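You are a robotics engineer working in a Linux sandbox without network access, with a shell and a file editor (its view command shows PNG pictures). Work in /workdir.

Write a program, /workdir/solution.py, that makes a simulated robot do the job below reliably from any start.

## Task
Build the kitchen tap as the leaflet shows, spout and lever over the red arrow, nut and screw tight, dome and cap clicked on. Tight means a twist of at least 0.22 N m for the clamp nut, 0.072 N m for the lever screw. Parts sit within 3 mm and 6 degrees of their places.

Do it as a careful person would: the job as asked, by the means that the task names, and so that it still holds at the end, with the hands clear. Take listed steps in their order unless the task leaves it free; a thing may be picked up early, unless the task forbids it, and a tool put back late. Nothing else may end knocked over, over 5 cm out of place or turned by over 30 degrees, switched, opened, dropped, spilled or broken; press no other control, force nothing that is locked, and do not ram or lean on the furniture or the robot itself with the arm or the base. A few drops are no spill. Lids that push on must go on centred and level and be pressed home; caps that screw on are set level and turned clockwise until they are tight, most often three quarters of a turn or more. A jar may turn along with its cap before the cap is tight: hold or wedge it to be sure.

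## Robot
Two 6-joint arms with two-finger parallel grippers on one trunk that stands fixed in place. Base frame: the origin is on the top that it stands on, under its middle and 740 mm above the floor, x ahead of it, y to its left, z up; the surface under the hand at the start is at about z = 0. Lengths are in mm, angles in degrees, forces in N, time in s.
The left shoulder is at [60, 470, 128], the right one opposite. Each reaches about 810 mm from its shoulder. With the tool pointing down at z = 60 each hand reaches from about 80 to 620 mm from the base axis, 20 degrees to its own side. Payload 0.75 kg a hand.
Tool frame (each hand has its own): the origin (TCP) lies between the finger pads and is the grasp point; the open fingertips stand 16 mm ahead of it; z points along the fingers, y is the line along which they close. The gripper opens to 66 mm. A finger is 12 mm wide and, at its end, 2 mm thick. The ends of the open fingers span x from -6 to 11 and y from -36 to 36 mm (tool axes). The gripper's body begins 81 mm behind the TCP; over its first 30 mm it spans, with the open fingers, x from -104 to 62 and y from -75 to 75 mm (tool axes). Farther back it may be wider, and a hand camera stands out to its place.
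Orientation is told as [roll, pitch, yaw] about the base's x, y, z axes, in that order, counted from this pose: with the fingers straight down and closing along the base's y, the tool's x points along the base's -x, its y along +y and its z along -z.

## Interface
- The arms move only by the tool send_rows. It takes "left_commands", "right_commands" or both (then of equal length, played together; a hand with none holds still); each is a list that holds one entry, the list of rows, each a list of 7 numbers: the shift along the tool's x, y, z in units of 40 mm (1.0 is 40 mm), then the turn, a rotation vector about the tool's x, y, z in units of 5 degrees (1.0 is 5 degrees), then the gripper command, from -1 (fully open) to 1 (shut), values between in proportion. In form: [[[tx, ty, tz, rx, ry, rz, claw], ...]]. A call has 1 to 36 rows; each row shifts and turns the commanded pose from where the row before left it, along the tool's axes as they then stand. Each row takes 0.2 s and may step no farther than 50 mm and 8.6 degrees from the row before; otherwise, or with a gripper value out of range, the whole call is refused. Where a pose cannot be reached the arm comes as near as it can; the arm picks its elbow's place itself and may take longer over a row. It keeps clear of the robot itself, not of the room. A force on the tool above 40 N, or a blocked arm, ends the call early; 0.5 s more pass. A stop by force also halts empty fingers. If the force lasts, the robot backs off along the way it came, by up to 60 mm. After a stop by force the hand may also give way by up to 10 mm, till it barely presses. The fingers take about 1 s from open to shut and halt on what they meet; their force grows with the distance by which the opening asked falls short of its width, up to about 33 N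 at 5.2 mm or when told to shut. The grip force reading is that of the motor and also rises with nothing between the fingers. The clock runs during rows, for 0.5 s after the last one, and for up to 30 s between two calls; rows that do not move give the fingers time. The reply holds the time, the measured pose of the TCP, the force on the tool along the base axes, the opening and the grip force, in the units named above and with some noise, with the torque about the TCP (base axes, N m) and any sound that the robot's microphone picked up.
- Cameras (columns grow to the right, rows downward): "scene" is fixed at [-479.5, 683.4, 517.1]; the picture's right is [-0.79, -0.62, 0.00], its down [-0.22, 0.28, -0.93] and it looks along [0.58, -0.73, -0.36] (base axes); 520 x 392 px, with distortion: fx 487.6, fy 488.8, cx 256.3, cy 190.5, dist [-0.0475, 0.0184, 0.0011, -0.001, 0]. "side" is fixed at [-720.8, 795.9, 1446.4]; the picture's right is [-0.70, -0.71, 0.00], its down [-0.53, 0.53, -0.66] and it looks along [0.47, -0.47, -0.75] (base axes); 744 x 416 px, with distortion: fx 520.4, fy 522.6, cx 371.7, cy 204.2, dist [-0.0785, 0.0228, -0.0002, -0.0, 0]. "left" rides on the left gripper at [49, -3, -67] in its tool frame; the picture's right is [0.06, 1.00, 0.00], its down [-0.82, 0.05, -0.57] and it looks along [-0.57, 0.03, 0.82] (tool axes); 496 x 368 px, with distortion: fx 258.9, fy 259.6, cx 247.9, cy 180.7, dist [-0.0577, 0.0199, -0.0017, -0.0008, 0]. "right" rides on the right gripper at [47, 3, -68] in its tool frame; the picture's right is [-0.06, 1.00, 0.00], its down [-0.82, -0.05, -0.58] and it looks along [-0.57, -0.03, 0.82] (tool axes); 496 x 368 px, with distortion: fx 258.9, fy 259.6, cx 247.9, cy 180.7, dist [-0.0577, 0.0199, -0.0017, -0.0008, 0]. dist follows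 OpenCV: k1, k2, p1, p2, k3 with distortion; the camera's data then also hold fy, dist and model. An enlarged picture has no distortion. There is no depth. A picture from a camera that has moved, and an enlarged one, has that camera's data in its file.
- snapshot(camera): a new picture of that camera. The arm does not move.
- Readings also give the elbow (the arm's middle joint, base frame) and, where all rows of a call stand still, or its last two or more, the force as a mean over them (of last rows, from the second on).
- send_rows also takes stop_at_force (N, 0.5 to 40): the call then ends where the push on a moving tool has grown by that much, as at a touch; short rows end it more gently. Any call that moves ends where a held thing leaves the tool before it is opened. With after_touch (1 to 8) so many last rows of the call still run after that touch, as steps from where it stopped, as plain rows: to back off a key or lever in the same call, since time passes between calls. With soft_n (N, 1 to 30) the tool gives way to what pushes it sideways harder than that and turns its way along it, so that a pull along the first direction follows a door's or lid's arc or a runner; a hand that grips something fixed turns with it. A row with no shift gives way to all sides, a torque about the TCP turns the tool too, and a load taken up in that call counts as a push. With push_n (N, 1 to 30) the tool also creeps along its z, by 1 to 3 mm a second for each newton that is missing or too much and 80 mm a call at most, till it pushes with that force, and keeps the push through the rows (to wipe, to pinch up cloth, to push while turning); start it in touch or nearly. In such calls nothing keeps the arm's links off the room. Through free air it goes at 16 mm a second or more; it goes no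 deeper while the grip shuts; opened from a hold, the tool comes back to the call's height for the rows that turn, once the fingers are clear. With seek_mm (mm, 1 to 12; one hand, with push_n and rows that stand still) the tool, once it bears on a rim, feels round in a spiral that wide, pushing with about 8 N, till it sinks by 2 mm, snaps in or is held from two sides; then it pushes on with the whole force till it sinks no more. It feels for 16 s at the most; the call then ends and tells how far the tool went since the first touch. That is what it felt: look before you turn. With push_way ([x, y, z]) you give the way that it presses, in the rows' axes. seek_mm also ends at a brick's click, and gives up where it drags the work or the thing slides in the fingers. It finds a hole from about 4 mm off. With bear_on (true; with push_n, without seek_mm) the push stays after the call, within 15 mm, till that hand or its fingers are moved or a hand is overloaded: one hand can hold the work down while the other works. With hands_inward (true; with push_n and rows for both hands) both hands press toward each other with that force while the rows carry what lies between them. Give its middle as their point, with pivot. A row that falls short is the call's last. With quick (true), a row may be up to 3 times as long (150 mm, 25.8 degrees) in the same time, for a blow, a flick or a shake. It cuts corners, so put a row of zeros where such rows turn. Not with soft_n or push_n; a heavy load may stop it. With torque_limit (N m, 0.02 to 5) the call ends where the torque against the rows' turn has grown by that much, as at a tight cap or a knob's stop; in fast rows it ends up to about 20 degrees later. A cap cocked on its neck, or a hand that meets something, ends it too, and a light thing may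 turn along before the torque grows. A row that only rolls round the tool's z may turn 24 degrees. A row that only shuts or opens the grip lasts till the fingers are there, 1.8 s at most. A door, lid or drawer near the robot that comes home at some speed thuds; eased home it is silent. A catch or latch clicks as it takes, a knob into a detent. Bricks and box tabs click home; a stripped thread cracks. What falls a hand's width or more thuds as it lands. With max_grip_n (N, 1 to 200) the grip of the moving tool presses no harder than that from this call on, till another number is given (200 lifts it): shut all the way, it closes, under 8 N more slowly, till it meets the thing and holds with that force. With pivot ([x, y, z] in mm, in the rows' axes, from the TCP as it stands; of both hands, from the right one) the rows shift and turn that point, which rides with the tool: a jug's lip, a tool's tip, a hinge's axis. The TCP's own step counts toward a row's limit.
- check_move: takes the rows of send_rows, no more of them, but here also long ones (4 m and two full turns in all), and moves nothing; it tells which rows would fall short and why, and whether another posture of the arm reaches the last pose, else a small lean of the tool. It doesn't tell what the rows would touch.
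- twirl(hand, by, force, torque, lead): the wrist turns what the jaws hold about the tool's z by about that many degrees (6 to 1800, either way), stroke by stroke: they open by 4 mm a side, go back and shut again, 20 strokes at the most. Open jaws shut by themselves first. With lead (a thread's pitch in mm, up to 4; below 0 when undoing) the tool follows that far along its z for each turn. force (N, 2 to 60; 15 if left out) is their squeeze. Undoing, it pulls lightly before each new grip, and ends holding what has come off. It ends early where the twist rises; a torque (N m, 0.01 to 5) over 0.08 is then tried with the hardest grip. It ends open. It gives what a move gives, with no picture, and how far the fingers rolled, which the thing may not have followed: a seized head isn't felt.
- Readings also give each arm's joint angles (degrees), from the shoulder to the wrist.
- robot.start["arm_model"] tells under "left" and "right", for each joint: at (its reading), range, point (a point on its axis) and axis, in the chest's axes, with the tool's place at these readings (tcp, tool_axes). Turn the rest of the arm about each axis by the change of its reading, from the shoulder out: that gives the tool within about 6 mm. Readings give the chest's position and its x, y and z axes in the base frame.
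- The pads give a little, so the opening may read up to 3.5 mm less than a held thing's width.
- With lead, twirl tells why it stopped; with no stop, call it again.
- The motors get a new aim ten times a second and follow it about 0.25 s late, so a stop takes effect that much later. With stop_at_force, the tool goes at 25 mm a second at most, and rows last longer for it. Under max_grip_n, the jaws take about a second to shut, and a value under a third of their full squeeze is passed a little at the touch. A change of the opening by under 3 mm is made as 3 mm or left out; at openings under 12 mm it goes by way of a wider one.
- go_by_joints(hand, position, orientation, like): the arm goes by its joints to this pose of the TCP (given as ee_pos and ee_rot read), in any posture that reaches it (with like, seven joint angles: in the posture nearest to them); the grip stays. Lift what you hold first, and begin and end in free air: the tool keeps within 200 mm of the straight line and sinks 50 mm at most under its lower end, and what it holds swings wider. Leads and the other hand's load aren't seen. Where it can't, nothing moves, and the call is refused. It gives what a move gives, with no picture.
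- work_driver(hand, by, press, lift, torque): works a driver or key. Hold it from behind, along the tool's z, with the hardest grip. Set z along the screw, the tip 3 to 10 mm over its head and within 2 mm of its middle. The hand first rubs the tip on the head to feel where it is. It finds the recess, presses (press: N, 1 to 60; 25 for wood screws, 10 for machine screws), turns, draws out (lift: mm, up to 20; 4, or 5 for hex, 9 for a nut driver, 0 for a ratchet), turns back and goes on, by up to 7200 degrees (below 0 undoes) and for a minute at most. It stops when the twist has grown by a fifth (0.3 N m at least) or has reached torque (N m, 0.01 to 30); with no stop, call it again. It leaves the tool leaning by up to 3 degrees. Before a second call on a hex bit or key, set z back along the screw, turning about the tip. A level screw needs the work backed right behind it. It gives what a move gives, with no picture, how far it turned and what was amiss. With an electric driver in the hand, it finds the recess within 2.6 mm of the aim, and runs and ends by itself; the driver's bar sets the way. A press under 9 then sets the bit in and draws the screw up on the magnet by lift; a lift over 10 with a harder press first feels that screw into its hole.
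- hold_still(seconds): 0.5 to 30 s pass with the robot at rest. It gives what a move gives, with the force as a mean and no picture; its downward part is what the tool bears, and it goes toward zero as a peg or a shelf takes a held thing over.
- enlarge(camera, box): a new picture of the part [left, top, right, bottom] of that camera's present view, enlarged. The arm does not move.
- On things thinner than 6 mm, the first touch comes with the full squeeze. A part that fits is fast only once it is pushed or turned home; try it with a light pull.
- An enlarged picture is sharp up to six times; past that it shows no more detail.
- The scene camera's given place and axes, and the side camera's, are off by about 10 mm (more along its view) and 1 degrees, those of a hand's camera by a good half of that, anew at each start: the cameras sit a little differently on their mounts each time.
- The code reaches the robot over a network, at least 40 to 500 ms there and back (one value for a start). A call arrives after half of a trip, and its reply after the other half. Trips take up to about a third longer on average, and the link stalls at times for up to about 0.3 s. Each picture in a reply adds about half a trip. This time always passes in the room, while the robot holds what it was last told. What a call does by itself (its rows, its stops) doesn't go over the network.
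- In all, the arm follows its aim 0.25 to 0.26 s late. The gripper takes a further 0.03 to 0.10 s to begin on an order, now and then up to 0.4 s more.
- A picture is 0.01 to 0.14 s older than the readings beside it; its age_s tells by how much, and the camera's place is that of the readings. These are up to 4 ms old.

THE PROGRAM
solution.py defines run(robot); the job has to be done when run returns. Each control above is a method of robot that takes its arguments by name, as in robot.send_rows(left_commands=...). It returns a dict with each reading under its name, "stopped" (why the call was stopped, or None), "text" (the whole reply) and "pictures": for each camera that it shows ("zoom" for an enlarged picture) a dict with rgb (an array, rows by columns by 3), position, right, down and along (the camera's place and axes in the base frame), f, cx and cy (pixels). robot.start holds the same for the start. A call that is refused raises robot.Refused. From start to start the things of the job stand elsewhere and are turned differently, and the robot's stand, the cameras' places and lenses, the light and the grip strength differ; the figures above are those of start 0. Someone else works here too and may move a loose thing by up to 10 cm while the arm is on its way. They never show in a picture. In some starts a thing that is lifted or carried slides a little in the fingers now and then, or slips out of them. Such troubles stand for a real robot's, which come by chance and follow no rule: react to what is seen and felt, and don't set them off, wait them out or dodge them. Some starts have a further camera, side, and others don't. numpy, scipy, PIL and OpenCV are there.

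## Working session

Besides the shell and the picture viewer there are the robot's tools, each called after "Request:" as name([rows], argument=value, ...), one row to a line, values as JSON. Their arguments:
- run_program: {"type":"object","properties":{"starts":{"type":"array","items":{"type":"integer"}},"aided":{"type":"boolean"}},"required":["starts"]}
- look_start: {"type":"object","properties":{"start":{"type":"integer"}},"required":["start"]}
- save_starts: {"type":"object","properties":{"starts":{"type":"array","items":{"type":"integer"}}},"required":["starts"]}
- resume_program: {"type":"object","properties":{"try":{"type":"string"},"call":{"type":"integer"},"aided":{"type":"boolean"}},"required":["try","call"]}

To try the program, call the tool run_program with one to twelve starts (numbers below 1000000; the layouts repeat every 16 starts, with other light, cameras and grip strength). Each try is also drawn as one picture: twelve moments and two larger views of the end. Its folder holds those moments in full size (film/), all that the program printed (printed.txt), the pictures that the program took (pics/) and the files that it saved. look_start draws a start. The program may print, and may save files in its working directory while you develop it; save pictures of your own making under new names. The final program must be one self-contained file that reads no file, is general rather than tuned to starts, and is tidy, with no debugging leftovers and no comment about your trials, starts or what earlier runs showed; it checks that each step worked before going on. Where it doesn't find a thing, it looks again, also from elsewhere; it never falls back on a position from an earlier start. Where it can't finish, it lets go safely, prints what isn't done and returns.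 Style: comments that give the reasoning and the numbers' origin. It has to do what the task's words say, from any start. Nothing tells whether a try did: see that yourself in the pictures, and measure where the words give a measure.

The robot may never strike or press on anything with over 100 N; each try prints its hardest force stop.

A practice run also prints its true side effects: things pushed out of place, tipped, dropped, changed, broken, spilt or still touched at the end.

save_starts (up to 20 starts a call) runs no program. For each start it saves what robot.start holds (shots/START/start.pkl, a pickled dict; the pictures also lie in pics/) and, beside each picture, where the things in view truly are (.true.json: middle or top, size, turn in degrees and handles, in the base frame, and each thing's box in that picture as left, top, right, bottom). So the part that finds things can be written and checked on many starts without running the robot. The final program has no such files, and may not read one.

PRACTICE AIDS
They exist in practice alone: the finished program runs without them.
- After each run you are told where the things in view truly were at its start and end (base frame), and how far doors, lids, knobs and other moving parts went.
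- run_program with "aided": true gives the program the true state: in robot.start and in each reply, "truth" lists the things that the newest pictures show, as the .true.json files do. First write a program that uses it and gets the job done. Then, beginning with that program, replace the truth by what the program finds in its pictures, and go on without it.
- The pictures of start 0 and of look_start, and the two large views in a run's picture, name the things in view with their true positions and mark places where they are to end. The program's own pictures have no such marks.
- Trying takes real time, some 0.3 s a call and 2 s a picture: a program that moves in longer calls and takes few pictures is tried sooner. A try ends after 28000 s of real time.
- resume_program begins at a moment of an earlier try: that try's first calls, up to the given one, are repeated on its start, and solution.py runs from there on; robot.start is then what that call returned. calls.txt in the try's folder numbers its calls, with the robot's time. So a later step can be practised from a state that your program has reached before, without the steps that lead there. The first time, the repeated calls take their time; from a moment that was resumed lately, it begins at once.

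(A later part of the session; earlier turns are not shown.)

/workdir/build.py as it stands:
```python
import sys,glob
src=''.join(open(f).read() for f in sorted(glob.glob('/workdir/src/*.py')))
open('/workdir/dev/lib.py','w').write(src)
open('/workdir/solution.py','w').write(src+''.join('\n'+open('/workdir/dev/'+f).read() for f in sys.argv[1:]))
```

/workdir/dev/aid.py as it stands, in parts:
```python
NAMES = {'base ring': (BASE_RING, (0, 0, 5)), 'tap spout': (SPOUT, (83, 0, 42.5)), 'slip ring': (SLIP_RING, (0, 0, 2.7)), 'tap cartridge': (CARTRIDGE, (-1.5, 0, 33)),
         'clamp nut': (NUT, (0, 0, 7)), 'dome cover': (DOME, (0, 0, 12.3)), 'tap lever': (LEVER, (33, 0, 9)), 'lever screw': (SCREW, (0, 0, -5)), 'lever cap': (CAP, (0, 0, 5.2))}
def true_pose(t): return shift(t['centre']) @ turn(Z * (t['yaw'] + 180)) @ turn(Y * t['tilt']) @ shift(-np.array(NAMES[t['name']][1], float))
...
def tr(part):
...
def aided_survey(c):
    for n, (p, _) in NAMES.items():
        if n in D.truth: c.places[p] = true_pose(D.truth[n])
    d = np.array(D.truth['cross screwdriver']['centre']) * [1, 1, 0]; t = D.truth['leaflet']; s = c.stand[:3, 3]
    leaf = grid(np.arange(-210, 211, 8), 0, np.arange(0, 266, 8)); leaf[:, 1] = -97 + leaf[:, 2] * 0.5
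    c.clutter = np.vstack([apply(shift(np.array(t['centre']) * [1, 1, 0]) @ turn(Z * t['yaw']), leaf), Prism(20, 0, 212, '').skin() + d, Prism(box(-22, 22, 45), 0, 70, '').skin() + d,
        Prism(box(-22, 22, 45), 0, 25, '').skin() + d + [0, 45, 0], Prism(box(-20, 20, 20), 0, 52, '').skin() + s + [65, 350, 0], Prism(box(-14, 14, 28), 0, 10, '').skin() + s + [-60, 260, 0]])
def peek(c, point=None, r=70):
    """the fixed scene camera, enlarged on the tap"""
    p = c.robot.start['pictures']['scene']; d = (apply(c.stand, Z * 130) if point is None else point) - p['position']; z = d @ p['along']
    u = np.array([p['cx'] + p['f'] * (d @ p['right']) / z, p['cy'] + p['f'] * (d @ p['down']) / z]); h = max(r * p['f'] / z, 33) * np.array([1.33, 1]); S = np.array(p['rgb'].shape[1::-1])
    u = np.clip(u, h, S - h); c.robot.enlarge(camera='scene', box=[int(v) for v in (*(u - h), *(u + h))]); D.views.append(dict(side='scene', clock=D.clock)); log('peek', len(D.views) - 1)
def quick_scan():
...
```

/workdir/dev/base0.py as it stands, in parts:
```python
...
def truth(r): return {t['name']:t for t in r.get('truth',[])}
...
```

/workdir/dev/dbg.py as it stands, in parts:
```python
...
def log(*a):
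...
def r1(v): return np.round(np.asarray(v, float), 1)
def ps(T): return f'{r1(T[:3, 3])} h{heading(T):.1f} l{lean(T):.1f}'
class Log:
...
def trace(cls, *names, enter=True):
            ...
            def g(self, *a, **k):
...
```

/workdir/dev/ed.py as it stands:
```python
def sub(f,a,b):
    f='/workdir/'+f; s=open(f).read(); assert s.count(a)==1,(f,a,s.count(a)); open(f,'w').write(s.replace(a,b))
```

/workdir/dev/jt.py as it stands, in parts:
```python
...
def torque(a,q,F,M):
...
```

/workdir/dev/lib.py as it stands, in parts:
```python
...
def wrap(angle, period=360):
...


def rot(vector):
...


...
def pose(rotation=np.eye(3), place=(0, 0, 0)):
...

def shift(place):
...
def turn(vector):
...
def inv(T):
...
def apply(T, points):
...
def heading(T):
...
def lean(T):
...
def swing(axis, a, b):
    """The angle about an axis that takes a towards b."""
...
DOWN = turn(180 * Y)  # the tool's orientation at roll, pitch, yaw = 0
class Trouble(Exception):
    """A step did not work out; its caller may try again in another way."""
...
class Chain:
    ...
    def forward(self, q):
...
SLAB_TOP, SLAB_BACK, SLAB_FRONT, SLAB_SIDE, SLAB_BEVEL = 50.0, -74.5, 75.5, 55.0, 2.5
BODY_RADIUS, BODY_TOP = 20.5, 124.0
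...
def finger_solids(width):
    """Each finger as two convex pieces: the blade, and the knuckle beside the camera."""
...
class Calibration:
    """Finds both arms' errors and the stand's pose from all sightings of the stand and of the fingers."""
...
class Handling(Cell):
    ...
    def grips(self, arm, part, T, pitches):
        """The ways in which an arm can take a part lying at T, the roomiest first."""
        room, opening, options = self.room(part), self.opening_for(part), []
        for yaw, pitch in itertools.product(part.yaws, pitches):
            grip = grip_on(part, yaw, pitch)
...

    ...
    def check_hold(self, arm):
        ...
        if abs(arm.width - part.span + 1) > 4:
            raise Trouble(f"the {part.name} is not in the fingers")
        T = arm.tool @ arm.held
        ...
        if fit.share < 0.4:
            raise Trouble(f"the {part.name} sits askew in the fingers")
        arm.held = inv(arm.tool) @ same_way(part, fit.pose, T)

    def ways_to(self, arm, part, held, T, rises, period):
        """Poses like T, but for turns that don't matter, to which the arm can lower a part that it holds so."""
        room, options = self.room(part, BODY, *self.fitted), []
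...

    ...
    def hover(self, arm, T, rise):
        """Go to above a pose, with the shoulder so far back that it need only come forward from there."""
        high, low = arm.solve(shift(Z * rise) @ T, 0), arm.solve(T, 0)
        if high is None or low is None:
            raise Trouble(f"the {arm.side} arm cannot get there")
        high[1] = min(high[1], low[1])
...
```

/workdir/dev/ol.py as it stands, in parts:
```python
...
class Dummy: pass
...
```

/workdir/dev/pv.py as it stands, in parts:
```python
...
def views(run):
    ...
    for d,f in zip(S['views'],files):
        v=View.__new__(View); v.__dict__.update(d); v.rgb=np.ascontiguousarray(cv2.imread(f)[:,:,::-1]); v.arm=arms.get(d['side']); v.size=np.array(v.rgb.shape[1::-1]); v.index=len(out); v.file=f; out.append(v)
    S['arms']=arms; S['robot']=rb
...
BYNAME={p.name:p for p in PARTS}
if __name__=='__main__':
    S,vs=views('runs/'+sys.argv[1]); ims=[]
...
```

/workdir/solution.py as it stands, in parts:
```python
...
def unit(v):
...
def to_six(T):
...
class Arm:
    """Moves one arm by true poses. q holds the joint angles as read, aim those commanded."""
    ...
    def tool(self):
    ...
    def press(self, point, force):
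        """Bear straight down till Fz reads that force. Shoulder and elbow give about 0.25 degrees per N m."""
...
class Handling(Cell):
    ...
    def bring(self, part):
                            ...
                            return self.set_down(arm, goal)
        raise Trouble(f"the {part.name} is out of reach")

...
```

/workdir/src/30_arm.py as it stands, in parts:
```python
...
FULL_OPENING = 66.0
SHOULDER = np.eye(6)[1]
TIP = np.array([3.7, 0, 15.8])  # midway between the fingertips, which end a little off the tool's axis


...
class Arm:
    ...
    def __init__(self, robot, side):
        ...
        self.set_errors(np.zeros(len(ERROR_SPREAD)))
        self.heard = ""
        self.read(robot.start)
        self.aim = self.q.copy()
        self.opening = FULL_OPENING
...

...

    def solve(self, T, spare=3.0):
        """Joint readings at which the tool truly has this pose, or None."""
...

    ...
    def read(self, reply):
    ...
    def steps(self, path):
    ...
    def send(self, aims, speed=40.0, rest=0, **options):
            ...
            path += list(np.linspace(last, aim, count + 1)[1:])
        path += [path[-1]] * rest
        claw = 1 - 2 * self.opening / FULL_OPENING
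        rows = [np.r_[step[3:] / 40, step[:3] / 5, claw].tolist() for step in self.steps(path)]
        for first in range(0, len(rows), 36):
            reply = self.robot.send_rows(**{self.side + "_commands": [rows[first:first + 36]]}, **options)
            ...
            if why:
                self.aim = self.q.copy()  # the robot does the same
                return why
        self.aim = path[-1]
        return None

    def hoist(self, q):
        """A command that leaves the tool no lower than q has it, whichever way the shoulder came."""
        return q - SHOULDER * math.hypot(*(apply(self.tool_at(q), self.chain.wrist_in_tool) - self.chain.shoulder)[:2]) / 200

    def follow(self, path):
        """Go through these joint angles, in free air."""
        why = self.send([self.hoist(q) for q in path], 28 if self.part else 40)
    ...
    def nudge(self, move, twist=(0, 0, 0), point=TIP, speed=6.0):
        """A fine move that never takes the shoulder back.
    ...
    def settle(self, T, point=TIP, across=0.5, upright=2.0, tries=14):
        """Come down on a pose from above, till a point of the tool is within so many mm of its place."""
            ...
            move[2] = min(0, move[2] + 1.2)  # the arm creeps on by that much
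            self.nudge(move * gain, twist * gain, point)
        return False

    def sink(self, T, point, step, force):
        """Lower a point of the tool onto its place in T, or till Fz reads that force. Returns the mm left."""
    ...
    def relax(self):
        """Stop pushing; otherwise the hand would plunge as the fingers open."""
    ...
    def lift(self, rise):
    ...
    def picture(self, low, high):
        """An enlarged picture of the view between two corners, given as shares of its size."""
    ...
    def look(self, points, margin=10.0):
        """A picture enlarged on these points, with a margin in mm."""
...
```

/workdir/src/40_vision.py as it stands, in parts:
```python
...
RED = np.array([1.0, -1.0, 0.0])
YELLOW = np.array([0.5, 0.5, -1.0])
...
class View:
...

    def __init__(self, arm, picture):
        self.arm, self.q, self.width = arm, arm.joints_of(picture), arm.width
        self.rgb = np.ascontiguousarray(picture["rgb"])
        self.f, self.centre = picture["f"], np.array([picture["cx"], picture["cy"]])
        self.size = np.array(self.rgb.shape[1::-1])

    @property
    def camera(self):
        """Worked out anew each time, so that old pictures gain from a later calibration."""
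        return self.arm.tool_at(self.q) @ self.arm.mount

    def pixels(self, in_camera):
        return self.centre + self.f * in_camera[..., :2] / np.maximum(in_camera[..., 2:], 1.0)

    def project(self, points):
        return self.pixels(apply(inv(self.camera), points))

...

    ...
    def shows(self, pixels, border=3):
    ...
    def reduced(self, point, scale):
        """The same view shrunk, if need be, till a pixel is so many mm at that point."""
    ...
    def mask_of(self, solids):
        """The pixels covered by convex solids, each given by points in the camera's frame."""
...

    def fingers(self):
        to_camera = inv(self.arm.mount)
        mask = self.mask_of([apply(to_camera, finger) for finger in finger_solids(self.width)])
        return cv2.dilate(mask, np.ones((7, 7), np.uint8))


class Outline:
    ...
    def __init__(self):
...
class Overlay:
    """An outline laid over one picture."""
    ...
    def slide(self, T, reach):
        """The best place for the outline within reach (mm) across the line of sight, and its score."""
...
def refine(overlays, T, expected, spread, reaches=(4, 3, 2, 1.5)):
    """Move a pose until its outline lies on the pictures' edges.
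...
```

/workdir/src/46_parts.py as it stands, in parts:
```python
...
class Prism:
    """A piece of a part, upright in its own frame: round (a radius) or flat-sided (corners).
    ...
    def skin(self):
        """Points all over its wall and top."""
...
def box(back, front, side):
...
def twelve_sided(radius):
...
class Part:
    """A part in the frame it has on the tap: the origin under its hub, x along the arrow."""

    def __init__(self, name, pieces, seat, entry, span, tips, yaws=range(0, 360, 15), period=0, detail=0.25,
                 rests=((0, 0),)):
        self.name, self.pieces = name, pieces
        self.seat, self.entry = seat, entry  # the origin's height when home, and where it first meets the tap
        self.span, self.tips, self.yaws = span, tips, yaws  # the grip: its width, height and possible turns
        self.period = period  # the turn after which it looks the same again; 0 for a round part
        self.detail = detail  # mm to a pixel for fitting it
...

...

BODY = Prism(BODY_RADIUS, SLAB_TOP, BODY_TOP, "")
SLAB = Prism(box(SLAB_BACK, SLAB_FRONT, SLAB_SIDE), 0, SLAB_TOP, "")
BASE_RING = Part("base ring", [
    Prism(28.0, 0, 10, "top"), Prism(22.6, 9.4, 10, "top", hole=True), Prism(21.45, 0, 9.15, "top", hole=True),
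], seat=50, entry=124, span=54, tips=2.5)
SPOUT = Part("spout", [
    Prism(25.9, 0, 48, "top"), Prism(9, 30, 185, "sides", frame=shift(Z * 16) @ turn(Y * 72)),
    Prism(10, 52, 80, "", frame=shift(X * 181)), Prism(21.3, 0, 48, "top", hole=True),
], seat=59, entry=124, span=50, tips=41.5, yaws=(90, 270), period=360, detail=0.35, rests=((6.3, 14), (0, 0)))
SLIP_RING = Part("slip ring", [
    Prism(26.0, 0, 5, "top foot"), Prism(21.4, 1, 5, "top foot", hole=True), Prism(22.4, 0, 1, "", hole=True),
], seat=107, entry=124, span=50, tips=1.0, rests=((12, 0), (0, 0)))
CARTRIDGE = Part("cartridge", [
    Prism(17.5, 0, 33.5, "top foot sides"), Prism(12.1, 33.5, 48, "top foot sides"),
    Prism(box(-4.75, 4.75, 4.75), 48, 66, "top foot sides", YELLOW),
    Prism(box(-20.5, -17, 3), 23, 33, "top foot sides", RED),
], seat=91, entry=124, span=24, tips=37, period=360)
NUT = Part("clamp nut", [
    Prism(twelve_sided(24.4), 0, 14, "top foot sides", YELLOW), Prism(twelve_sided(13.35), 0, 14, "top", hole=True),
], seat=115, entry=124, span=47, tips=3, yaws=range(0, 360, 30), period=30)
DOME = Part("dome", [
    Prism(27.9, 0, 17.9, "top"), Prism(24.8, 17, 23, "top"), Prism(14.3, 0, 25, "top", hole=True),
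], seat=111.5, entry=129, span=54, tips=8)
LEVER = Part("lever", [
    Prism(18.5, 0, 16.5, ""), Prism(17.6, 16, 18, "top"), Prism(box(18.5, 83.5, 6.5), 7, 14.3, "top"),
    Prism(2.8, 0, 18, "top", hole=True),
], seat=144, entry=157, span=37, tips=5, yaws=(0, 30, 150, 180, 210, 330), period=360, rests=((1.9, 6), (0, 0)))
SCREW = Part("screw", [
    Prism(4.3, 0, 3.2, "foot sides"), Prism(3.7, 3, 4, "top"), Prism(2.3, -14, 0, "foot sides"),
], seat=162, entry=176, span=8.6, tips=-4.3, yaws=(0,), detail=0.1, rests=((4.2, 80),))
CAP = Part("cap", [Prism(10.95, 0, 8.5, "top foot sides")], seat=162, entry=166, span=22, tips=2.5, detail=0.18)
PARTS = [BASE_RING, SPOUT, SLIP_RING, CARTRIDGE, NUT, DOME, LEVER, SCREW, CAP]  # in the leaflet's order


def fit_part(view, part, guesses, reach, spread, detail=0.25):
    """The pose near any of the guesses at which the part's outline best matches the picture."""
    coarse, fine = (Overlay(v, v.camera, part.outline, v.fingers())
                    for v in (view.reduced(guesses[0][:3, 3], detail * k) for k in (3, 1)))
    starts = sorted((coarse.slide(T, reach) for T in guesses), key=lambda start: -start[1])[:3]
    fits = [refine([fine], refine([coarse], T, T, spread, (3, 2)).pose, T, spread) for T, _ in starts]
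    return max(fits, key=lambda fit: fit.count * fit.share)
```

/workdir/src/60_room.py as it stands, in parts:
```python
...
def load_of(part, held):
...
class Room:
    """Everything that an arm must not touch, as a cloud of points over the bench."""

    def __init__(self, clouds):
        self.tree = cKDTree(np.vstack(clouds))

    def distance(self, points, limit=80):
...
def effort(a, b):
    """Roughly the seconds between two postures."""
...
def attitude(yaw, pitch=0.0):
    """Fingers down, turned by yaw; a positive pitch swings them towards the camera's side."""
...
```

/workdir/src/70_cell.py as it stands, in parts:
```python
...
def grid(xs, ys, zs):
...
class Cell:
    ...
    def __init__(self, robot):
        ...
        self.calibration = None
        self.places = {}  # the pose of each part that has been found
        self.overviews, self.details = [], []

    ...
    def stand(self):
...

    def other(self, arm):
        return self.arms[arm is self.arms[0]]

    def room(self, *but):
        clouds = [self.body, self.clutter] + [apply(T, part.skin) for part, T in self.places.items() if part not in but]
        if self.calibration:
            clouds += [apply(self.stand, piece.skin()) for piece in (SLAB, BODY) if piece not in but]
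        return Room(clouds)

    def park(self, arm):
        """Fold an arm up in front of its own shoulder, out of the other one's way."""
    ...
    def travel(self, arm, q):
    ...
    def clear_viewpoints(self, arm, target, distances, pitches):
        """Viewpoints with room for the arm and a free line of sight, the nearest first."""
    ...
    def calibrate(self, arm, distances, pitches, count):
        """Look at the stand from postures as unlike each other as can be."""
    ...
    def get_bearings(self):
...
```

View /workdir/v/a.png

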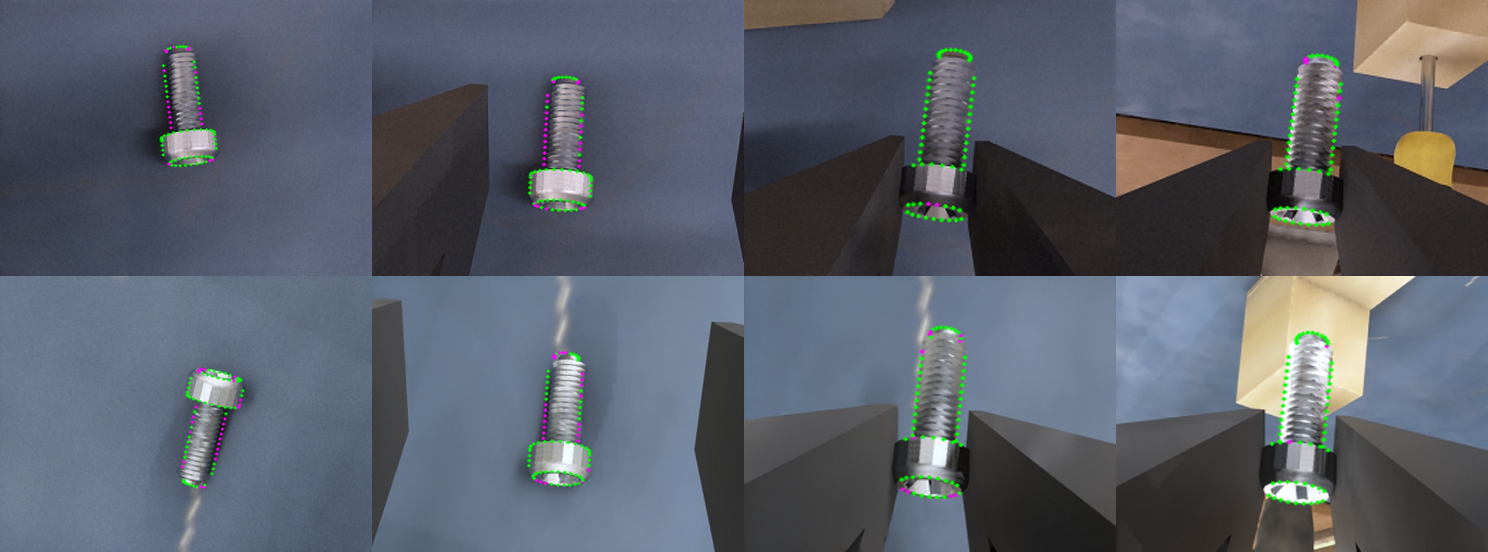

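```bash
cd /workdir && export OMP_NUM_THREADS=1 && python3 - <<'E'
import sys; sys.path.insert(0,'dev')
from ed import sub
s=open('src/46_parts.py').read()
i=s.index('BODY = Prism('); j=s.index('def fit_part')
s=s[:i]+'''BODY = Prism(BODY_RADIUS, SLAB_TOP, BODY_TOP, "")
SLAB = Prism(box(SLAB_BACK, SLAB_FRONT, SLAB_SIDE), 0, SLAB_TOP, "")
BASE_RING = Part("base ring", [
    Prism(28.0, 0, 10, "top"), Prism(22.6, 9.4, 10, "top", hole=True), Prism(21.45, 0, 9.15, "top", hole=True),
], seat=50, entry=124, grip=(54, 7, 4.5))
SPOUT = Part("spout", [
    Prism(25.9, 0, 48, "top"), Prism(9, 30, 185, "sides", frame=shift(Z * 16) @ turn(Y * 72)),
    Prism(10, 52, 80, "", frame=shift(X * 181)), Prism(21.3, 0, 48, "top", hole=True),
], seat=59, entry=124, grip=(50, 45, 3.5), yaws=(90, 270), period=360, detail=0.35, rests=((6.3, 14), (0, 0)))
SLIP_RING = Part("slip ring", [
    Prism(26.0, 0, 5, "top foot"), Prism(21.4, 1, 5, "top foot", hole=True), Prism(22.4, 0, 1, "", hole=True),
], seat=107, entry=124, grip=(50, 4.5, 3.5), rests=((0, 0), (12, 0)))
CARTRIDGE = Part("cartridge", [
    Prism(17.5, 0, 33.5, "top foot sides"), Prism(12.1, 33.5, 48, "top foot sides"),
    Prism(box(-4.75, 4.75, 4.75), 48, 66, "top foot sides", YELLOW),
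    Prism(box(-20.5, -17, 3), 23, 33, "top foot sides", RED),
], seat=91, entry=124, grip=(24, 42, 5), period=360)
NUT = Part("clamp nut", [
    Prism(twelve_sided(24.4), 0, 14, "top foot sides", YELLOW), Prism(twelve_sided(13.35), 0, 14, "top", hole=True),
], seat=115, entry=124, grip=(47, 8, 5), yaws=range(0, 360, 30), period=30)
DOME = Part("dome", [
    Prism(27.9, 0, 17.9, "top"), Prism(24.8, 17, 23, "top"), Prism(14.3, 0, 25, "top", hole=True),
], seat=111.5, entry=129, grip=(54, 13, 5))
LEVER = Part("lever", [
    Prism(18.5, 0, 16.5, ""), Prism(17.6, 16, 18, "top"), Prism(box(18.5, 83.5, 6.5), 7, 14.3, "top"),
    Prism(2.8, 0, 18, "top", hole=True),
], seat=144, entry=157, grip=(37, 10, 5), yaws=(0, 30, 150, 180, 210, 330), period=360, rests=((1.9, 6), (0, 0)))
SCREW = Part("screw", [
    Prism(4.3, 0, 3, "foot sides"), Prism(3.55, 2.8, 4.1, "top"), Prism(2.5, -13.3, 0, "sides"),
    Prism(1.85, -14, -13.3, "foot"),
], seat=162, entry=176, grip=(8.6, 1.5, 2.6), yaws=(0, 12, -12), detail=0.16, rests=((4.2, 80),))
CAP = Part("cap", [Prism(10.95, 0, 8.5, "top foot sides")], seat=162, entry=166, grip=(22, 6.5, 4), detail=0.18)
PARTS = [BASE_RING, SPOUT, SLIP_RING, CARTRIDGE, NUT, DOME, LEVER, SCREW, CAP]  # in the leaflet's order


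def fit_part(view, part, guesses, reach, spread):
    """The pose near any of the guesses at which the part's outline best matches the picture."""
    coarse, fine = (Overlay(v, v.camera, part.outline, v.fingers(part))
                    for v in (view.reduced(guesses[0][:3, 3], part.detail * k) for k in (3, 1)))
    starts = sorted((coarse.slide(T, reach) + (T,) for T in guesses), key=lambda start: -start[1])[:3]
    fits = [refine([fine], refine([coarse], T, guess, spread, (3, 2)).pose, guess, spread) for T, _, guess in starts]
    return max(fits, key=lambda fit: fit.count * fit.share)
'''
open('src/46_parts.py','w').write(s)
sub('src/46_parts.py','''    def __init__(self, name, pieces, seat, entry, span, tips, yaws=range(0, 360, 15), period=0, detail=0.25,
                 rests=((0, 0),)):''','''    def __init__(self, name, pieces, seat, entry, grip, yaws=range(0, 360, 15), period=0, detail=0.25, rests=((0, 0),)):''')
sub('src/46_parts.py','''        self.span, self.tips, self.yaws = span, tips, yaws  # the grip: its width, height and possible turns
''','''        self.span, self.waist, self.bite = grip  # its width and height where gripped; how far the tips reach past
        self.yaws = yaws  # the turns at which it can be gripped
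''')
sub('src/40_vision.py','''        self.rgb = np.ascontiguousarray(picture["rgb"])
''','''        self.part, self.held = arm.part, arm.held
        self.rgb = np.ascontiguousarray(picture["rgb"])
''')
sub('src/40_vision.py','''    def fingers(self):
        to_camera = inv(self.arm.mount)
        mask = self.mask_of([apply(to_camera, finger) for finger in finger_solids(self.width)])
''','''    def fingers(self, sought=None):
        """The pixels hidden by the fingers, and by what they hold unless that is the part sought."""
        solids = finger_solids(self.width)
        if self.part and self.part is not sought:
            solids += [apply(self.held, solid) for solid in self.part.solids]
        mask = self.mask_of([apply(inv(self.arm.mount), solid) for solid in solids])
''')
sub('src/30_arm.py','''        self.heard = ""
        self.read(robot.start)
''','''        self.heard, self.slipped = "", False
        self.read(robot.start)
''')
sub('src/30_arm.py','''    def solve(self, T''','''    @property
    def holding(self):
        return self.part is not None and not self.slipped and abs(self.width + 1 - self.part.span) < 4

    @property
    def twist(self):
        """The torque against a clockwise turn. About the tool's own axis, only the last joint's friction shows."""
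        return -self.moment @ self.chain.forward(self.q)[:3, 2]

    def solve(self, T''')
sub('src/30_arm.py','''        path += [path[-1]] * rest
        claw = 1 - 2 * self.opening / FULL_OPENING
        rows = [np.r_[step[3:] / 40, step[:3] / 5, claw].tolist() for step in self.steps(path)]
''','''        return self.play(self.steps(path + [path[-1]] * rest), path[-1], **options)

    def play(self, steps, aim, **options):
        claw = 1 - 2 * self.opening / FULL_OPENING
        rows = [np.r_[step[3:] / 40, step[:3] / 5, claw].tolist() for step in steps]
''')
sub('src/30_arm.py','''                self.aim = self.q.copy()  # the robot does the same
                return why
        self.aim = path[-1]
        return None
''','''                self.aim = self.q.copy()  # the robot does the same
                self.slipped |= "left the tool" in why
                return why
        self.aim = aim
        return None

    def roll(self, angle, step=20, **options):
        """Turn the last joint alone, clockwise as seen along the fingers; its reading then falls."""
        count = max(1, math.ceil(abs(angle) / step))
        return self.play([np.r_[0, 0, angle / count, 0, 0, 0]] * count, self.aim - np.eye(6)[5] * angle, **options)
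''')
sub('src/30_arm.py','''            self.nudge(move * gain, twist * gain, point)
        return False''','''            if self.nudge(move * gain, twist * gain, point) or self.force[2] > 2 * TOUCH:
                raise Trouble(f"the {self.side} hand met something on its way down")
        return False''')
sub('src/30_arm.py','''SHOULDER = np.eye(6)[1]
''','''SHOULDER = np.eye(6)[1]
TOUCH = 6.5  # friction alone makes Fz read up to 4 N while the hand sinks
''')
sub('dev/pv.py',"v.arm=arms.get(d['side']);","v.arm=arms.get(d['side']); v.part=BYNAME.get(d.get('part'));")
sub('src/70_cell.py','''    def room(self, *but):
        clouds = [self.body, self.clutter] + [apply(T, part.skin) for part, T in self.places.items() if part not in but]
        if self.calibration:
            clouds += [apply(self.stand, piece.skin()) for piece in (SLAB, BODY) if piece not in but]
        return Room(clouds)
''','''    def home(self, part):
        return self.stand @ shift(Z * part.seat)

    def room(self, but=None, built=(), at_tap=False):
        """What is in the way, but for one part; with some parts as if built on, or without the tap's column."""
        places = self.places | {part: self.home(part) for part in built}
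        cloud = np.vstack([self.body, self.clutter] + [apply(T, p.skin) for p, T in places.items() if p is not but])
        if self.calibration:
            cloud = np.vstack([cloud] + [apply(self.stand, piece.skin()) for piece in (SLAB, BODY)])
        if at_tap:
            cloud = cloud[np.linalg.norm(cloud[:, :2] - self.stand[:2, 3], axis=1) > np.where(cloud[:, 2] > 52, 31, 60)]
        return Room(cloud)
''')
sub('src/60_room.py','''    def __init__(self, clouds):
        self.tree = cKDTree(np.vstack(clouds))''','''    def __init__(self, cloud):
        self.tree = cKDTree(cloud)''')
E
cat > src/80_handling.py <<'E'


# ---------------------------------------------------------------- taking parts and putting them down

HOVER = 45  # from this far above its grip, the hand's camera sees a part whole, above the fingers
HELD = [4, 4, 4, 2, 2, 2]  # how far a part may settle in the fingers: degrees, then mm


def grip_on(part, yaw, pitch):
    """The tool's pose in the part's frame. What gets turned is held near the tool's axis."""
    aside = 0.7 if part in (NUT, SCREW) else TIP[0]
    return shift(Z * part.waist) @ attitude(yaw, pitch) @ shift((-aside, 0, part.bite - TIP[2]))


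def pitches_for(part, T, to_fit):
    """How the fingers may slant against the axis of a part that lies at T."""
    if lean(T) > 45:  # to stand it upright, the hand leans one way at the bench and the other way at the tap
        return (-42, -50, -58) if to_fit else np.array([0, 12, -12, 24, -24, -36]) - lean(T)
    return (0, 12, -12, 24, -24) if not to_fit else (0, 10, -10) if part is SPOUT else (0,)


class Handling(Survey):

    def opening_for(self, part):
        return min(FULL_OPENING, part.span + (10 if part is SCREW else 14))

    def grips(self, arm, part, T, room, to_fit):
        """The ways in which an arm can take a part lying at T, the roomiest first."""
        turns = list(itertools.product(part.yaws, pitches_for(part, T, to_fit)))
        if part is SCREW and not to_fit:
            turns += [(yaw + 180, -pitch) for yaw, pitch in turns]
        options = []
        for yaw, pitch in turns:
            grip = grip_on(part, yaw, pitch)
            path = [arm.solve(shift(Z * rise) @ T @ grip, spare=5) for rise in (0, 20, HOVER)]
            if all(q is not None and abs(q[3]) < 80 for q in path):
                gap = min(room.gap(arm, q, self.opening_for(part), bench=False) for q in path)
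                if gap > 1:
                    awkward = lean(T @ grip @ DOWN) / 4 + 20 * abs((T @ grip)[2, 1]) + max(0, 40 - path[-1][2]) / 4
                    options.append((awkward + effort(arm.q, path[-1]) / 2 - min(gap, 14), len(options), grip))
        return [grip for _, _, grip in sorted(options)]

    def ways_to(self, arm, part, held, T, rise, period, room):
        """Poses like T, but for turns that don't matter, to which the arm can lower a part that it holds so."""
        options = []
        for yaw in range(0, 360, period or 15):
            goal = shift(T[:3, 3]) @ turn(Z * yaw) @ pose(T[:3, :3])
            path = [arm.solve(shift(Z * height) @ goal @ inv(held), spare=6) for height in (0, rise)]
            if all(q is not None and abs(q[3]) < 80 for q in path):
                load = load_of(part, held) if T[2, 3] < SLAB_TOP else None
                gap = min(room.gap(arm, q, self.opening_for(part), load, bench=False) for q in path)
                if gap > 6:
                    awkward = abs(path[0][5]) / 30 + abs(path[0][3]) / 15 + max(0, 45 - path[-1][2]) / 4
                    options.append((awkward - min(gap, 20), yaw, goal))
        return [goal for _, _, goal in sorted(options)]

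    def level_with_top(self, part):
        """The part's height when its underside is level with the top of the tap as built before it."""
        return max(part.entry, LEVER.entry if PARTS.index(part) > PARTS.index(CARTRIDGE) else BODY_TOP)

    def ways_home(self, part, held):
        rise = self.level_with_top(part) + 10 - part.seat
        return self.ways_to(self.fitter, part, held, self.home(part), rise, part.period, self.room(part, at_tap=True))

    def fitting_grip(self, part, T, room):
        """A grip by which the part can go straight from T onto the tap, or None."""
        grips = self.grips(self.fitter, part, T, room, True)[:8]
        return next((grip for grip in grips if self.ways_home(part, inv(grip))), None)

    def free_spots(self, arm, room, later):
        """Bare places on the bench that this arm shares with the fitting one, the roomiest first."""
        spots = grid(np.arange(90, 560, 10), np.arange(-400, 400, 10), 0)
        far = np.max([np.linalg.norm((spots - a.chain.shoulder)[:, :2], axis=1) for a in (arm, self.fitter)], 0)
        spots, far = spots[(far > 200) & (far < 570)], far[(far > 200) & (far < 570)]
        worth = sum(r.distance(spots + Z * 10, 60) + r.distance(spots + Z * 130, 110) / 2 for r in (room, later))
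        worth -= far.clip(480) / 3 + np.linalg.norm(spots - self.stand[:3, 3], axis=1) / 20
        while len(spots):
            best = spots[worth.argmax()]
            yield best
            apart = np.linalg.norm(spots - best, axis=1) > 35
            spots, worth = spots[apart], worth[apart]

    def staging_place(self, arm, part, held):
        """Where an arm that holds the part so can leave it for the fitting arm, or None."""
        room, later = self.room(part), self.room(part, PARTS[:PARTS.index(part)])
        for spot in itertools.islice(self.free_spots(arm, room, later), 12):
            goals = self.ways_to(arm, part, held, shift(spot) @ part.rests[0], HOVER, 0, room)
            for goal in goals[:1 if len(part.yaws) > 6 else None]:
                if self.fitting_grip(part, goal, later) is not None:
                    return goal
        return None

    def plan_to_bring(self, part):
        T, room = self.places[part], self.room(part)
        for arm in (self.fitter, self.other(self.fitter)):
            for grip in self.grips(arm, part, T, room, False)[:5]:
                if (goal := self.staging_place(arm, part, inv(grip))) is not None:
                    return arm, grip, goal
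        raise Trouble(f"the {part.name} lies where neither hand can take it")

    def bring(self, part):
        """Move a part to where the fitting arm can take it in the way that it has to go on."""
        arm, grip, goal = self.plan_to_bring(part)
        self.take(arm, part, grip)
        self.set_down(arm, goal)

    def close_on(self, arm, part, grip):
        """Come down round a part from above it and shut the fingers."""
        T = self.places[part]
        arm.settle(shift(Z * min(part.corners[:, 2].max(), 48)) @ shift(Z * (8 - part.waist)) @ T @ grip, across=1.0)
        left = arm.sink(shift(Z * 0.5) @ T @ grip, TIP, 5, TOUCH)
        if left > part.bite:
            raise Trouble(f"the fingers do not get down round the {part.name}")
        arm.part, arm.held, arm.slipped = part, inv(arm.tool) @ self.places.pop(part), False
        arm.grip(0, max_grip_n=200)

    def take(self, arm, part, grip):
        arm.opening = self.opening_for(part)
        self.travel(arm, arm.solve(shift(Z * HOVER) @ self.places[part] @ grip))
        self.relook(arm, part)
        self.close_on(arm, part, grip)
        arm.lift(35)
        self.check_hold(arm)

    def check_hold(self, arm):
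        """Measure how the part sits in the fingers; it may have slid, or swung about the line between them."""
        part, T = arm.part, arm.tool @ arm.held
        if not arm.holding:
            raise Trouble(f"the {part.name} is not in the fingers")
        view = arm.look(apply(T, part.corners), 8)
        fit = fit_part(view, part, [T], 6, HELD)
        if fit.share < 0.7:
            pivot = arm.tool @ shift(TIP - Z * part.bite)
            guesses = [pivot @ turn(Y * angle) @ inv(pivot) @ T for angle in range(-40, 41, 8)]
            fit = max(fit, fit_part(view, part, guesses, 12, np.multiply(HELD, 2)), key=lambda fit: fit.count * fit.share)
        if fit.share < 0.45:
            raise Trouble(f"the {part.name} sits askew in the fingers")
        arm.held = inv(arm.tool) @ same_way(part, fit.pose, T)

    def let_go(self, arm, rise=45):
        part = arm.part
        self.places[part], arm.part = arm.tool @ arm.held, None
        arm.relax()
        arm.grip(self.opening_for(part))
        arm.lift(rise)

    def set_down(self, arm, goal):
        part = arm.part
        self.hover(arm, goal @ inv(arm.held), 35)
        self.check_hold(arm)
        arm.settle(shift(Z * 5) @ goal @ inv(arm.held), arm.held[:3, 3], across=3)
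        if arm.sink(shift(-Z) @ goal @ inv(arm.held), arm.held[:3, 3], 2, TOUCH - 1) > 5:
            raise Trouble(f"the {part.name} does not get down to the bench")
        self.let_go(arm)
        self.places[part] = shift((self.places[part] - goal)[:3, 3] * [1, 1, 0]) @ goal

    def hover(self, arm, T, rise):
        """Go to above a pose, with the shoulder so far back that it need only come forward from there."""
        high, low = arm.solve(shift(Z * rise) @ T, 0), arm.solve(T, 0)
        if high is None or low is None:
            raise Trouble(f"the {arm.side} arm cannot get there")
        high[1] = min(high[1], low[1])
        self.travel(arm, high)
E
cat > src/75_survey.py <<'E'


# ---------------------------------------------------------------- finding the parts

LYING = [0.7, 0.7, 10, 10, 10, 1.5]  # how far a part on the bench may be from a guess: degrees, then mm


def same_way(part, T, like):
    """Of the poses in which the part looks the same as in T, the one turned most like the other."""
    angle = swing(T[:3, 2], T[:3, 0], like[:3, 0])
    return T @ turn(Z * (angle - (wrap(angle, part.period) if part.period else 0)))


class Survey(Cell):

    @property
    def fitter(self):
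        """Only the nearer arm reaches the top of the tap with its fingers upright."""
        return min(self.arms, key=lambda arm: np.linalg.norm(arm.chain.shoulder - self.stand[:3, 3]))

    def relook(self, arm, part):
        """Fit a part afresh from where the arm is."""
        T = self.places[part]
        view = arm.look(apply(T, part.corners), 10)
        fit = fit_part(view, part, [T @ turn(Z * yaw) for yaw in ((0, 10, 20) if part is NUT else (0,))], 10, LYING)
        if fit.share < 0.5:
            self.last_seen[part] = self.places.pop(part)[:3, 3]
            raise Trouble(f"the {part.name} is not where it was")
        self.places[part] = same_way(part, fit.pose, T)
E
sed -i 's/        self.places = {}  # the pose of each part that has been found/        self.places, self.last_seen = {}, {}  # the pose of each part found; where a missing one was/' src/70_cell.py
python3 build.py; cat > dev/feas.py <<'E'
from ol import *
import json,time
class D: truth={}
exec(open('/workdir/dev/aid.py').read().split('def peek')[0])
def cell(k):
    rb=Dummy(); rb.start=pickle.load(open(f'/workdir/shots/{k}/start.pkl','rb')); D.truth={}
    for f in glob.glob(f'/workdir/shots/{k}/pics/*.true.json'):
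        j=json.load(open(f))
        for t in (j if isinstance(j,list) else j['things']): D.truth[t['name']]=t
    c=Handling(rb); d=np.array(D.truth['cross screwdriver']['centre']); s=[d[0]-129,d[1]+245,0]
    c.calibration=Calibration(c.arms,pose(rot(Z*90),s)); aided_survey(c); return c
def plan(c,tag):
    out=[]; t0=time.time()
    for p in PARTS:
        if p not in c.places: continue
        later=c.room(p,PARTS[:PARTS.index(p)])
        if not any(c.grips(a,p,c.places[p],later,False) for a in c.arms) and c.fitting_grip(p,c.places[p],later) is None:
            try: a,g,goal=c.plan_to_bring(p); out.append(f'early {p.name}:{a.side[0]}{goal[:2,3].astype(int)}'); c.places[p]=goal
            except Trouble as e: out.append(f'EARLYFAIL {p.name} {c.places[p][:2,3].round()} h{heading(c.places[p]):.0f}')
    for p in PARTS:
        if p not in c.places: out.append('?'+p.name); c.places[p]=c.home(p); continue
        if c.fitting_grip(p,c.places[p],c.room(p)) is None:
            try: a,g,goal=c.plan_to_bring(p); out.append(f'{p.name[:4]}:{a.side[0]}{lean(c.places[p]@g@DOWN):.0f}{goal[:2,3].astype(int)}'.replace('  ',' '))
            except Trouble as e: out.append(f'FAIL {p.name} {c.places[p][:2,3].round()} h{heading(c.places[p]):.0f}')
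        c.places[p]=c.home(p)
    print(tag,c.stand[:2,3].round(),' '.join(out),f'{time.time()-t0:.0f}s',flush=True)
if __name__=='__main__':
    for k in map(int,sys.argv[1:]): plan(cell(k),k)
E
(python3 dev/feas.py 0 1 2 3 4 5 6 7 > /tmp/f1 2>&1 & python3 dev/feas.py 8 9 10 11 12 13 14 15 > /tmp/f2 2>&1; wait); cat /tmp/f1 /tmp/f2
```

```text
0 [230.  61.] cart:l24[ 90 130] dome:r0[130 -70] cap:r0[130 -70] 3s
1 [330.  61.] cart:r0[160  0] clam:r0[160  0] dome:l24[190 60] leve:r6[160  0] cap:l12[190 60] 3s
2 [330.  60.] early screw:l[190  20] cart:l24[200 100] clam:r12[150 -40] dome:l24[200 100] leve:l18[190 90] cap:r12[160  0] 3s
3 [280.  10.] base:l12[150 40] cart:r0[150 40] clam:r0[150 40] dome:r0[150 40] leve:r29[140 40] scre:l26[150 60] 3s
4 [280.  10.] clam:l12[150 50] dome:r0[150  0] leve:r0[150  0] ?screw cap:r0[150  0] 3s
5 [330.  11.] cart:r0[150 20] clam:l24[200 50] leve:r29[160  0] ?screw cap:r0[160  0] 3s
6 [330.  61.] early cap:l[190  60] cart:l24[200 140] clam:r0[150  0] dome:r0[150  0] leve:r6[150  0] scre:l36[200 140] 3s
7 [280.  10.] clam:r0[150  0] dome:r0[150  0] leve:r7[150  0] scre:r12[150  0] cap:l12[150 60] 3s
8 [280.  11.] clam:r0[150  0] dome:r0[150  0] leve:r6[150  0] scre:r12[150  0] cap:l12[150 60] 3s
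9 [280.  60.] dome:r0[160 -40] leve:r6[160 -40] cap:r24[150  0] 3s
10 [280.  11.] cart:r0[150  0] dome:r0[150  0] leve:r6[150  0] scre:r0[150  0] cap:r0[150  0] 4s
11 [230.  61.] leve:r6[130 -70] scre:r27[130 -70] cap:r24[130 -70] 3s
12 [280.  11.] clam:r0[150 40] dome:l12[150 50] leve:l7[150 60] cap:r24[150  0] 3s
13 [280.  10.] cart:r12[150 -20] clam:r24[150 -20] dome:l24[150 100] leve:r24[150 -20] cap:r0[150  0] 3s
14 [280.  11.] clam:l24[150 50] dome:l24[150 50] leve:r6[150  0] scre:l24[150 60] cap:l12[150 60] 2s
15 [280.  10.] cart:l24[150 50] clam:l12[150 50] dome:l24[150 50] leve:r6[150  0] scre:r17[150  0] cap:r0[150  0] 3s
```

```bash
cd /workdir && export OMP_NUM_THREADS=1 && python3 - <<'E'
import sys; sys.path.insert(0,'dev')
from ed import sub
sub('src/80_handling.py','''        for arm in (self.fitter, self.other(self.fitter)):
''','''        for arm in self.nearest(T[:3, 3]):
''')
sub('src/75_survey.py','''        return min(self.arms, key=lambda arm: np.linalg.norm(arm.chain.shoulder - self.stand[:3, 3]))''','''        return self.nearest(self.stand[:3, 3])[0]''')
sub('src/70_cell.py','''    def other(self, arm):''','''    def nearest(self, place):
        return sorted(self.arms, key=lambda arm: np.linalg.norm(arm.chain.shoulder - place))

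    def other(self, arm):''')
E
cat > src/90_job.py <<'E'


# ---------------------------------------------------------------- building the tap

# Tightening: the torque aimed at (half as much again as the task asks), the grip for running the
# thread down, which slips before it can strip it, and the height of the fingertips meanwhile.
Thread = collections.namedtuple("Thread", "torque squeeze tips")
THREADS = {NUT: Thread(0.34, 10, 118.5), SCREW: Thread(0.115, 15, 163.2)}
PUSH_HOME = 31  # push fits take up to 25 N, and friction adds to the reading


class Job(Handling):

    def __init__(self, robot):
        super().__init__(robot)
        self.done = []

    def on_tap(self, part):
        T = self.places.get(part)
        return T is not None and np.linalg.norm((T - self.stand)[:2, 3]) < 5 and T[2, 3] > SLAB_TOP - 3

    def make_room(self, part):
        """Move a part now if the tap, once built that far, would keep both hands from it."""
        later = self.room(part, PARTS[:PARTS.index(part)])
        if part in self.places and not any(self.grips(arm, part, self.places[part], later, False) for arm in self.arms):
            self.locate(part)
            self.bring(part)

    def fetch(self, part):
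        self.locate(part)
        for _ in range(3):
            grip = self.fitting_grip(part, self.places[part], self.room(part))
            if grip is not None:
                return self.take(self.fitter, part, grip)
            self.bring(part)
        raise Trouble(f"the {part.name} cannot be taken in the way that it has to go on")

    def put_on(self, part):
        arm, top, foot = self.fitter, self.level_with_top(part), Z * part.corners[:, 2].min()
        goals = self.ways_home(part, arm.held)
        if not goals:
            raise Trouble(f"the {part.name} cannot go on as it is held")

        def lower(height, step, force):
            arm.sink(at(height), apply(arm.held, foot), step, force)
            return (arm.tool @ arm.held)[2, 3] - height

        def at(height):
            return shift(aside + Z * (height - part.seat)) @ goals[0] @ inv(arm.held)

        for miss in (0, 0, 0.8, -0.8, 0, 1.5, -1.5):  # a single camera is least sure of distance
            aside = np.zeros(3)
            self.hover(arm, at(top - 10), 24)
            self.check_hold(arm)
            aside = miss * unit((self.stand - arm.tool @ arm.mount)[:3, 3] * [1, 1, 0]) + self.hole_offset(part)
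            arm.settle(at(top + 5), apply(arm.held, foot), across=0.7, tries=8)
            if top > part.entry:
                lower(part.entry + 5, 4, TOUCH)
            if lower(part.entry - 5, 1.5, TOUCH) < 3 or part is CAP:
                break
            arm.relax()
            arm.lift(top + 10 - (arm.tool @ arm.held)[2, 3])
        else:
            raise Trouble(f"the {part.name} does not find its way on")
        arm.heard = ""
        force = PUSH_HOME if part is CARTRIDGE else TOUCH + 2
        lower(part.seat + 5, 2 if part is SCREW else 5, force)
        lower(part.seat - 2, 2, force)
        if part in (DOME, CAP):
            arm.press(apply(arm.held, foot), PUSH_HOME)
        self.let_go(arm, 20 if part in THREADS else 45)

    def hole_offset(self, part):
        """The lever has play on its stem, so its hole is looked for, in one picture with the screw."""
        if part is not SCREW:
            return np.zeros(3)
        view = self.fitter.look(self.home(SCREW)[:3, 3], 22)
        fit = fit_part(view, LEVER, [self.places[LEVER]], 3, [2, 2, 1, 1.5, 1.5, 1])
        offset = (apply(fit.pose, Z * (SCREW.seat - LEVER.seat)) - self.stand[:3, 3]) * [1, 1, 0]
        return offset.clip(-2, 2) * (fit.share > 0.6)

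    def straddle(self, part, T):
        """Bring the open fingers down round a part on the tap, unless they are there already."""
        arm, middle = self.fitter, TIP * Z
        arm.opening = self.opening_for(part)
        for _ in range(4):
            move, twist = arm.miss(T, middle)
            if math.hypot(*move[:2]) > 1.3 or move[2] > (1.5 if part is SCREW else 3) or np.linalg.norm(twist) > 3:
                if apply(arm.tool, middle)[2] < T[2, 3]:
                    arm.lift(12)
                self.hover(arm, T, max(16, LEVER.entry + 24 - T[2, 3]))
                arm.settle(shift(Z * 16) @ T, middle, across=1.0, tries=6)
                arm.sink(shift(Z * 5) @ T, middle, 3, TOUCH)
            if arm.sink(T, middle, 1.5, TOUCH) < 1.5 and math.hypot(*arm.miss(T, middle)[0][:2]) < 1.3:
                return
        raise Trouble(f"the fingers do not get round the {part.name}")

    def tighten(self, part):
        """Turn the nut or the screw in strokes of the wrist, till the wrist feels the torque."""
        arm, thread = self.fitter, THREADS[part]
        flats = heading(self.places[part])
        starts = [shift(self.stand[:3, 3] + Z * (thread.tips + TIP[2])) @ attitude(flats + yaw)
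                  for yaw in range(0, 360, part.period or 5)]
        start = max((T for T in starts if arm.solve(T, 6) is not None), key=lambda T: arm.solve(T)[5], default=None)
        if start is None:
            raise Trouble(f"the {part.name} is out of reach")
        for _ in range(20):
            self.straddle(part, start)
            wound = arm.aim[5]
            arm.grip(0, max_grip_n=thread.squeeze)
            if abs(arm.width - part.span) > 3.5:
                raise Trouble(f"the {part.name} is not between the fingers")
            stiff = arm.roll(arm.aim[5] + 140, 15, torque_limit=thread.torque / 2) or arm.twist > thread.torque / 2
            tight = stiff and self.pull_tight(thread.torque)
            arm.roll(arm.aim[5] - arm.q[5])
            arm.grip(self.opening_for(part), max_grip_n=200)
            if tight:
                return arm.lift(45)
            arm.roll(arm.aim[5] - wound)
        raise Trouble(f"the {part.name} turns but does not get tight")

    def pull_tight(self, torque):
        """With the full grip, turn on in small steps till three readings running show the torque."""
        arm, felt = self.fitter, []
        arm.grip(0, max_grip_n=200)
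        for _ in range(24):
            felt.append(arm.twist)
            if len(felt) > 2 and np.mean(felt[-3:]) > torque:
                return True
            arm.roll(np.clip(2 * (1 - felt[-1] / torque), 0, 1.2))
        return False

    def measure(self, part):
        """Look at the tap from the side, where heights show, for the part's pose on it."""
        arm, home = self.fitter, self.home(part)
        for q in itertools.islice(self.clear_viewpoints(arm, home[:3, 3], (200,), (-25,)), 0, 9, 4):
            self.travel(arm, q)
            view = arm.look(apply(home, part.corners), 12)
            guesses = [home @ turn(Z * yaw) for yaw in ((0, -10, 10) if part.period else (0,))]
            fit = fit_part(view, part, guesses, 12, [3, 3, 10, 1, 1, 10])
            if fit.share > 0.5:
                self.places[part] = same_way(part, fit.pose, home)
                return inv(home) @ self.places[part]
        self.last_seen[part] = self.places.pop(part)[:3, 3]
        raise Trouble(f"the {part.name} is not on the tap")

    def install(self, part):
        if not self.on_tap(part):
            if self.fitter.part is not part:
                self.fetch(part)
            self.put_on(part)
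        if part in THREADS:
            self.tighten(part)
        self.measure(part)
        self.done.append(part)

    def recover(self):
        """After trouble: empty hands go up and open; what is still held goes back on the bench."""
        for arm in self.arms:
            if arm.part and not arm.holding:
                self.last_seen[arm.part], arm.part = arm.tool[:3, 3], None
            if arm.tool[2, 3] < 220:
                arm.relax()
                if not arm.part:
                    arm.grip(arm.width + 10)
                arm.lift(50)
            if arm.part:
                goal = self.staging_place(arm, arm.part, arm.held)
                if goal is None:
                    raise Trouble(f"there is no place to put the {arm.part.name} down")
                self.set_down(arm, goal)

    def persist(self, step, part, tries=8):
        for attempt in range(tries):
            try:
                if attempt:
                    self.recover()
                return step(part)
            except Trouble as trouble:
                last = trouble
        raise last

    def build(self):
        self.get_bearings()
        self.survey()
        self.calibrate(self.fitter, (170, 200), (-30, -12, 6, 24), 6)
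        for part in PARTS:
            self.persist(self.make_room, part)
        for part in PARTS:
            self.persist(self.install, part)
E
cat > dev/tr.py <<'E'
trace(Job, 'take', 'bring', 'set_down', 'let_go', 'put_on', 'tighten', 'straddle', 'pull_tight', 'recover', 'locate')
trace(Job, 'hole_offset', enter=False)
trace(Arm, 'press')
_grip = Arm.grip
def grip(self, *a, **k): _grip(self, *a, **k); log('grip', r1(a), k.get('max_grip_n', ''), 'w', self.width, 'F', np.round(self.force), 'tip', r1(apply(self.tool, TIP * Z)))
Arm.grip = grip
_sink = Arm.sink
def sink(self, T, point, step, force):
    n = D.calls; r = _sink(self, T, point, step, force); m = self.miss(T, point)
    log('sink', r1(apply(T, point)[2]), 'n', D.calls - n, 'miss', r1(m[0]), r1(m[1]), 'F', np.round(self.force)); return r
Arm.sink = sink
_roll = Arm.roll
def roll(self, a, *b, **k):
    r = _roll(self, a, *b, **k); log('roll' if abs(a) > 5 else '. [roll]', r1(a), 'q6', r1(self.q[5]), 'tw', round(self.twist, 3), 'tip', r1(apply(self.tool, TIP * Z) - D.cell.stand[:3, 3]), 'F', np.round(self.force), 'w', self.width); return r
Arm.roll = roll
_ch = Handling.check_hold
def check_hold(self, arm):
    h = arm.held; r = _ch(self, arm); log('hold change', r1(to_six(inv(h) @ arm.held)), 'w', arm.width, 'true', tr(arm.part)); return r
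Handling.check_hold = check_hold
_measure = Job.measure
def measure(self, part):
    try: r = _measure(self, part); log('RESULT', part.name, ps(r), tr(part), self.fitter.heard); return r
    except Trouble: log('RESULT', part.name, 'none', tr(part)); raise
Job.measure = measure
_install = Job.install
def install(self, part): log('=====', part.name, tr(part), f'#{D.calls}'); return _install(self, part)
Job.install = install
E
cat > dev/x2.py <<'E'
quick_scan()
def locate(c, part):
    c.robot.snapshot(camera='scene'); D.views.append(dict(side='scene', clock=D.clock))
    name = [n for n, (p, _) in NAMES.items() if p is part][0]
    if part in c.last_seen:
        at = c.last_seen.pop(part) * [1, 1, 0]; arm = c.nearest(at)[0]; arm.opening = 66
        c.travel(arm, next(c.clear_viewpoints(arm, at, (300,), (24, 12, 36)))); arm.picture((0, 0), (1, 1)); log('LOST', part.name, tr(part), len(D.views) - 1)
    T = c.places[part] = true_pose(D.truth[name])
    if part is SCREW:
        mid = part.corners.mean(0); at = apply(T, mid); arm = c.nearest(at)[0]
        c.travel(arm, next(c.clear_viewpoints(arm, at, (170,), (24, 12, 36))))
        gs = [shift((at - apply(g, mid)) * [1, 1, 0]) @ g for g in (turn(Z * yaw) @ part.rests[0] for yaw in range(0, 360, 12))]
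        c.places[part] = fit_part(arm.look([at], 22), part, gs, 8, LYING).pose
Job.locate = locate; Job.survey = aided_survey
_lg = Job.let_go
def let_go(c, arm, *a):
    if arm.part in (SCREW, CAP) and arm.tool[2, 3] > 100: arm.look([apply(c.stand, Z * 168)], 22); log('pic', len(D.views) - 1, tr(arm.part))
    _lg(c, arm, *a)
Job.let_go = let_go
_st = Job.straddle
def straddle(c, part, T): _st(c, part, T); c.fitter.look([c.home(part)[:3, 3] + Z * 5], 25); log('pic', len(D.views) - 1, tr(part))
Job.straddle = straddle
def main(robot):
    c = Job(robot); c.persist = functools.partial(c.persist, tries=3); c.build()
    log('FINAL', [tr(p) for p in (SPOUT, LEVER, SCREW, CAP)])
    for a in c.arms: c.park(a)
E
python3 build.py dbg.py aid.py tr.py x2.py && python3 -c "import ast;ast.parse(open('solution.py').read())"; python3 -m pyflakes solution.py 2>/dev/null | head
```

```text
(no output)
```

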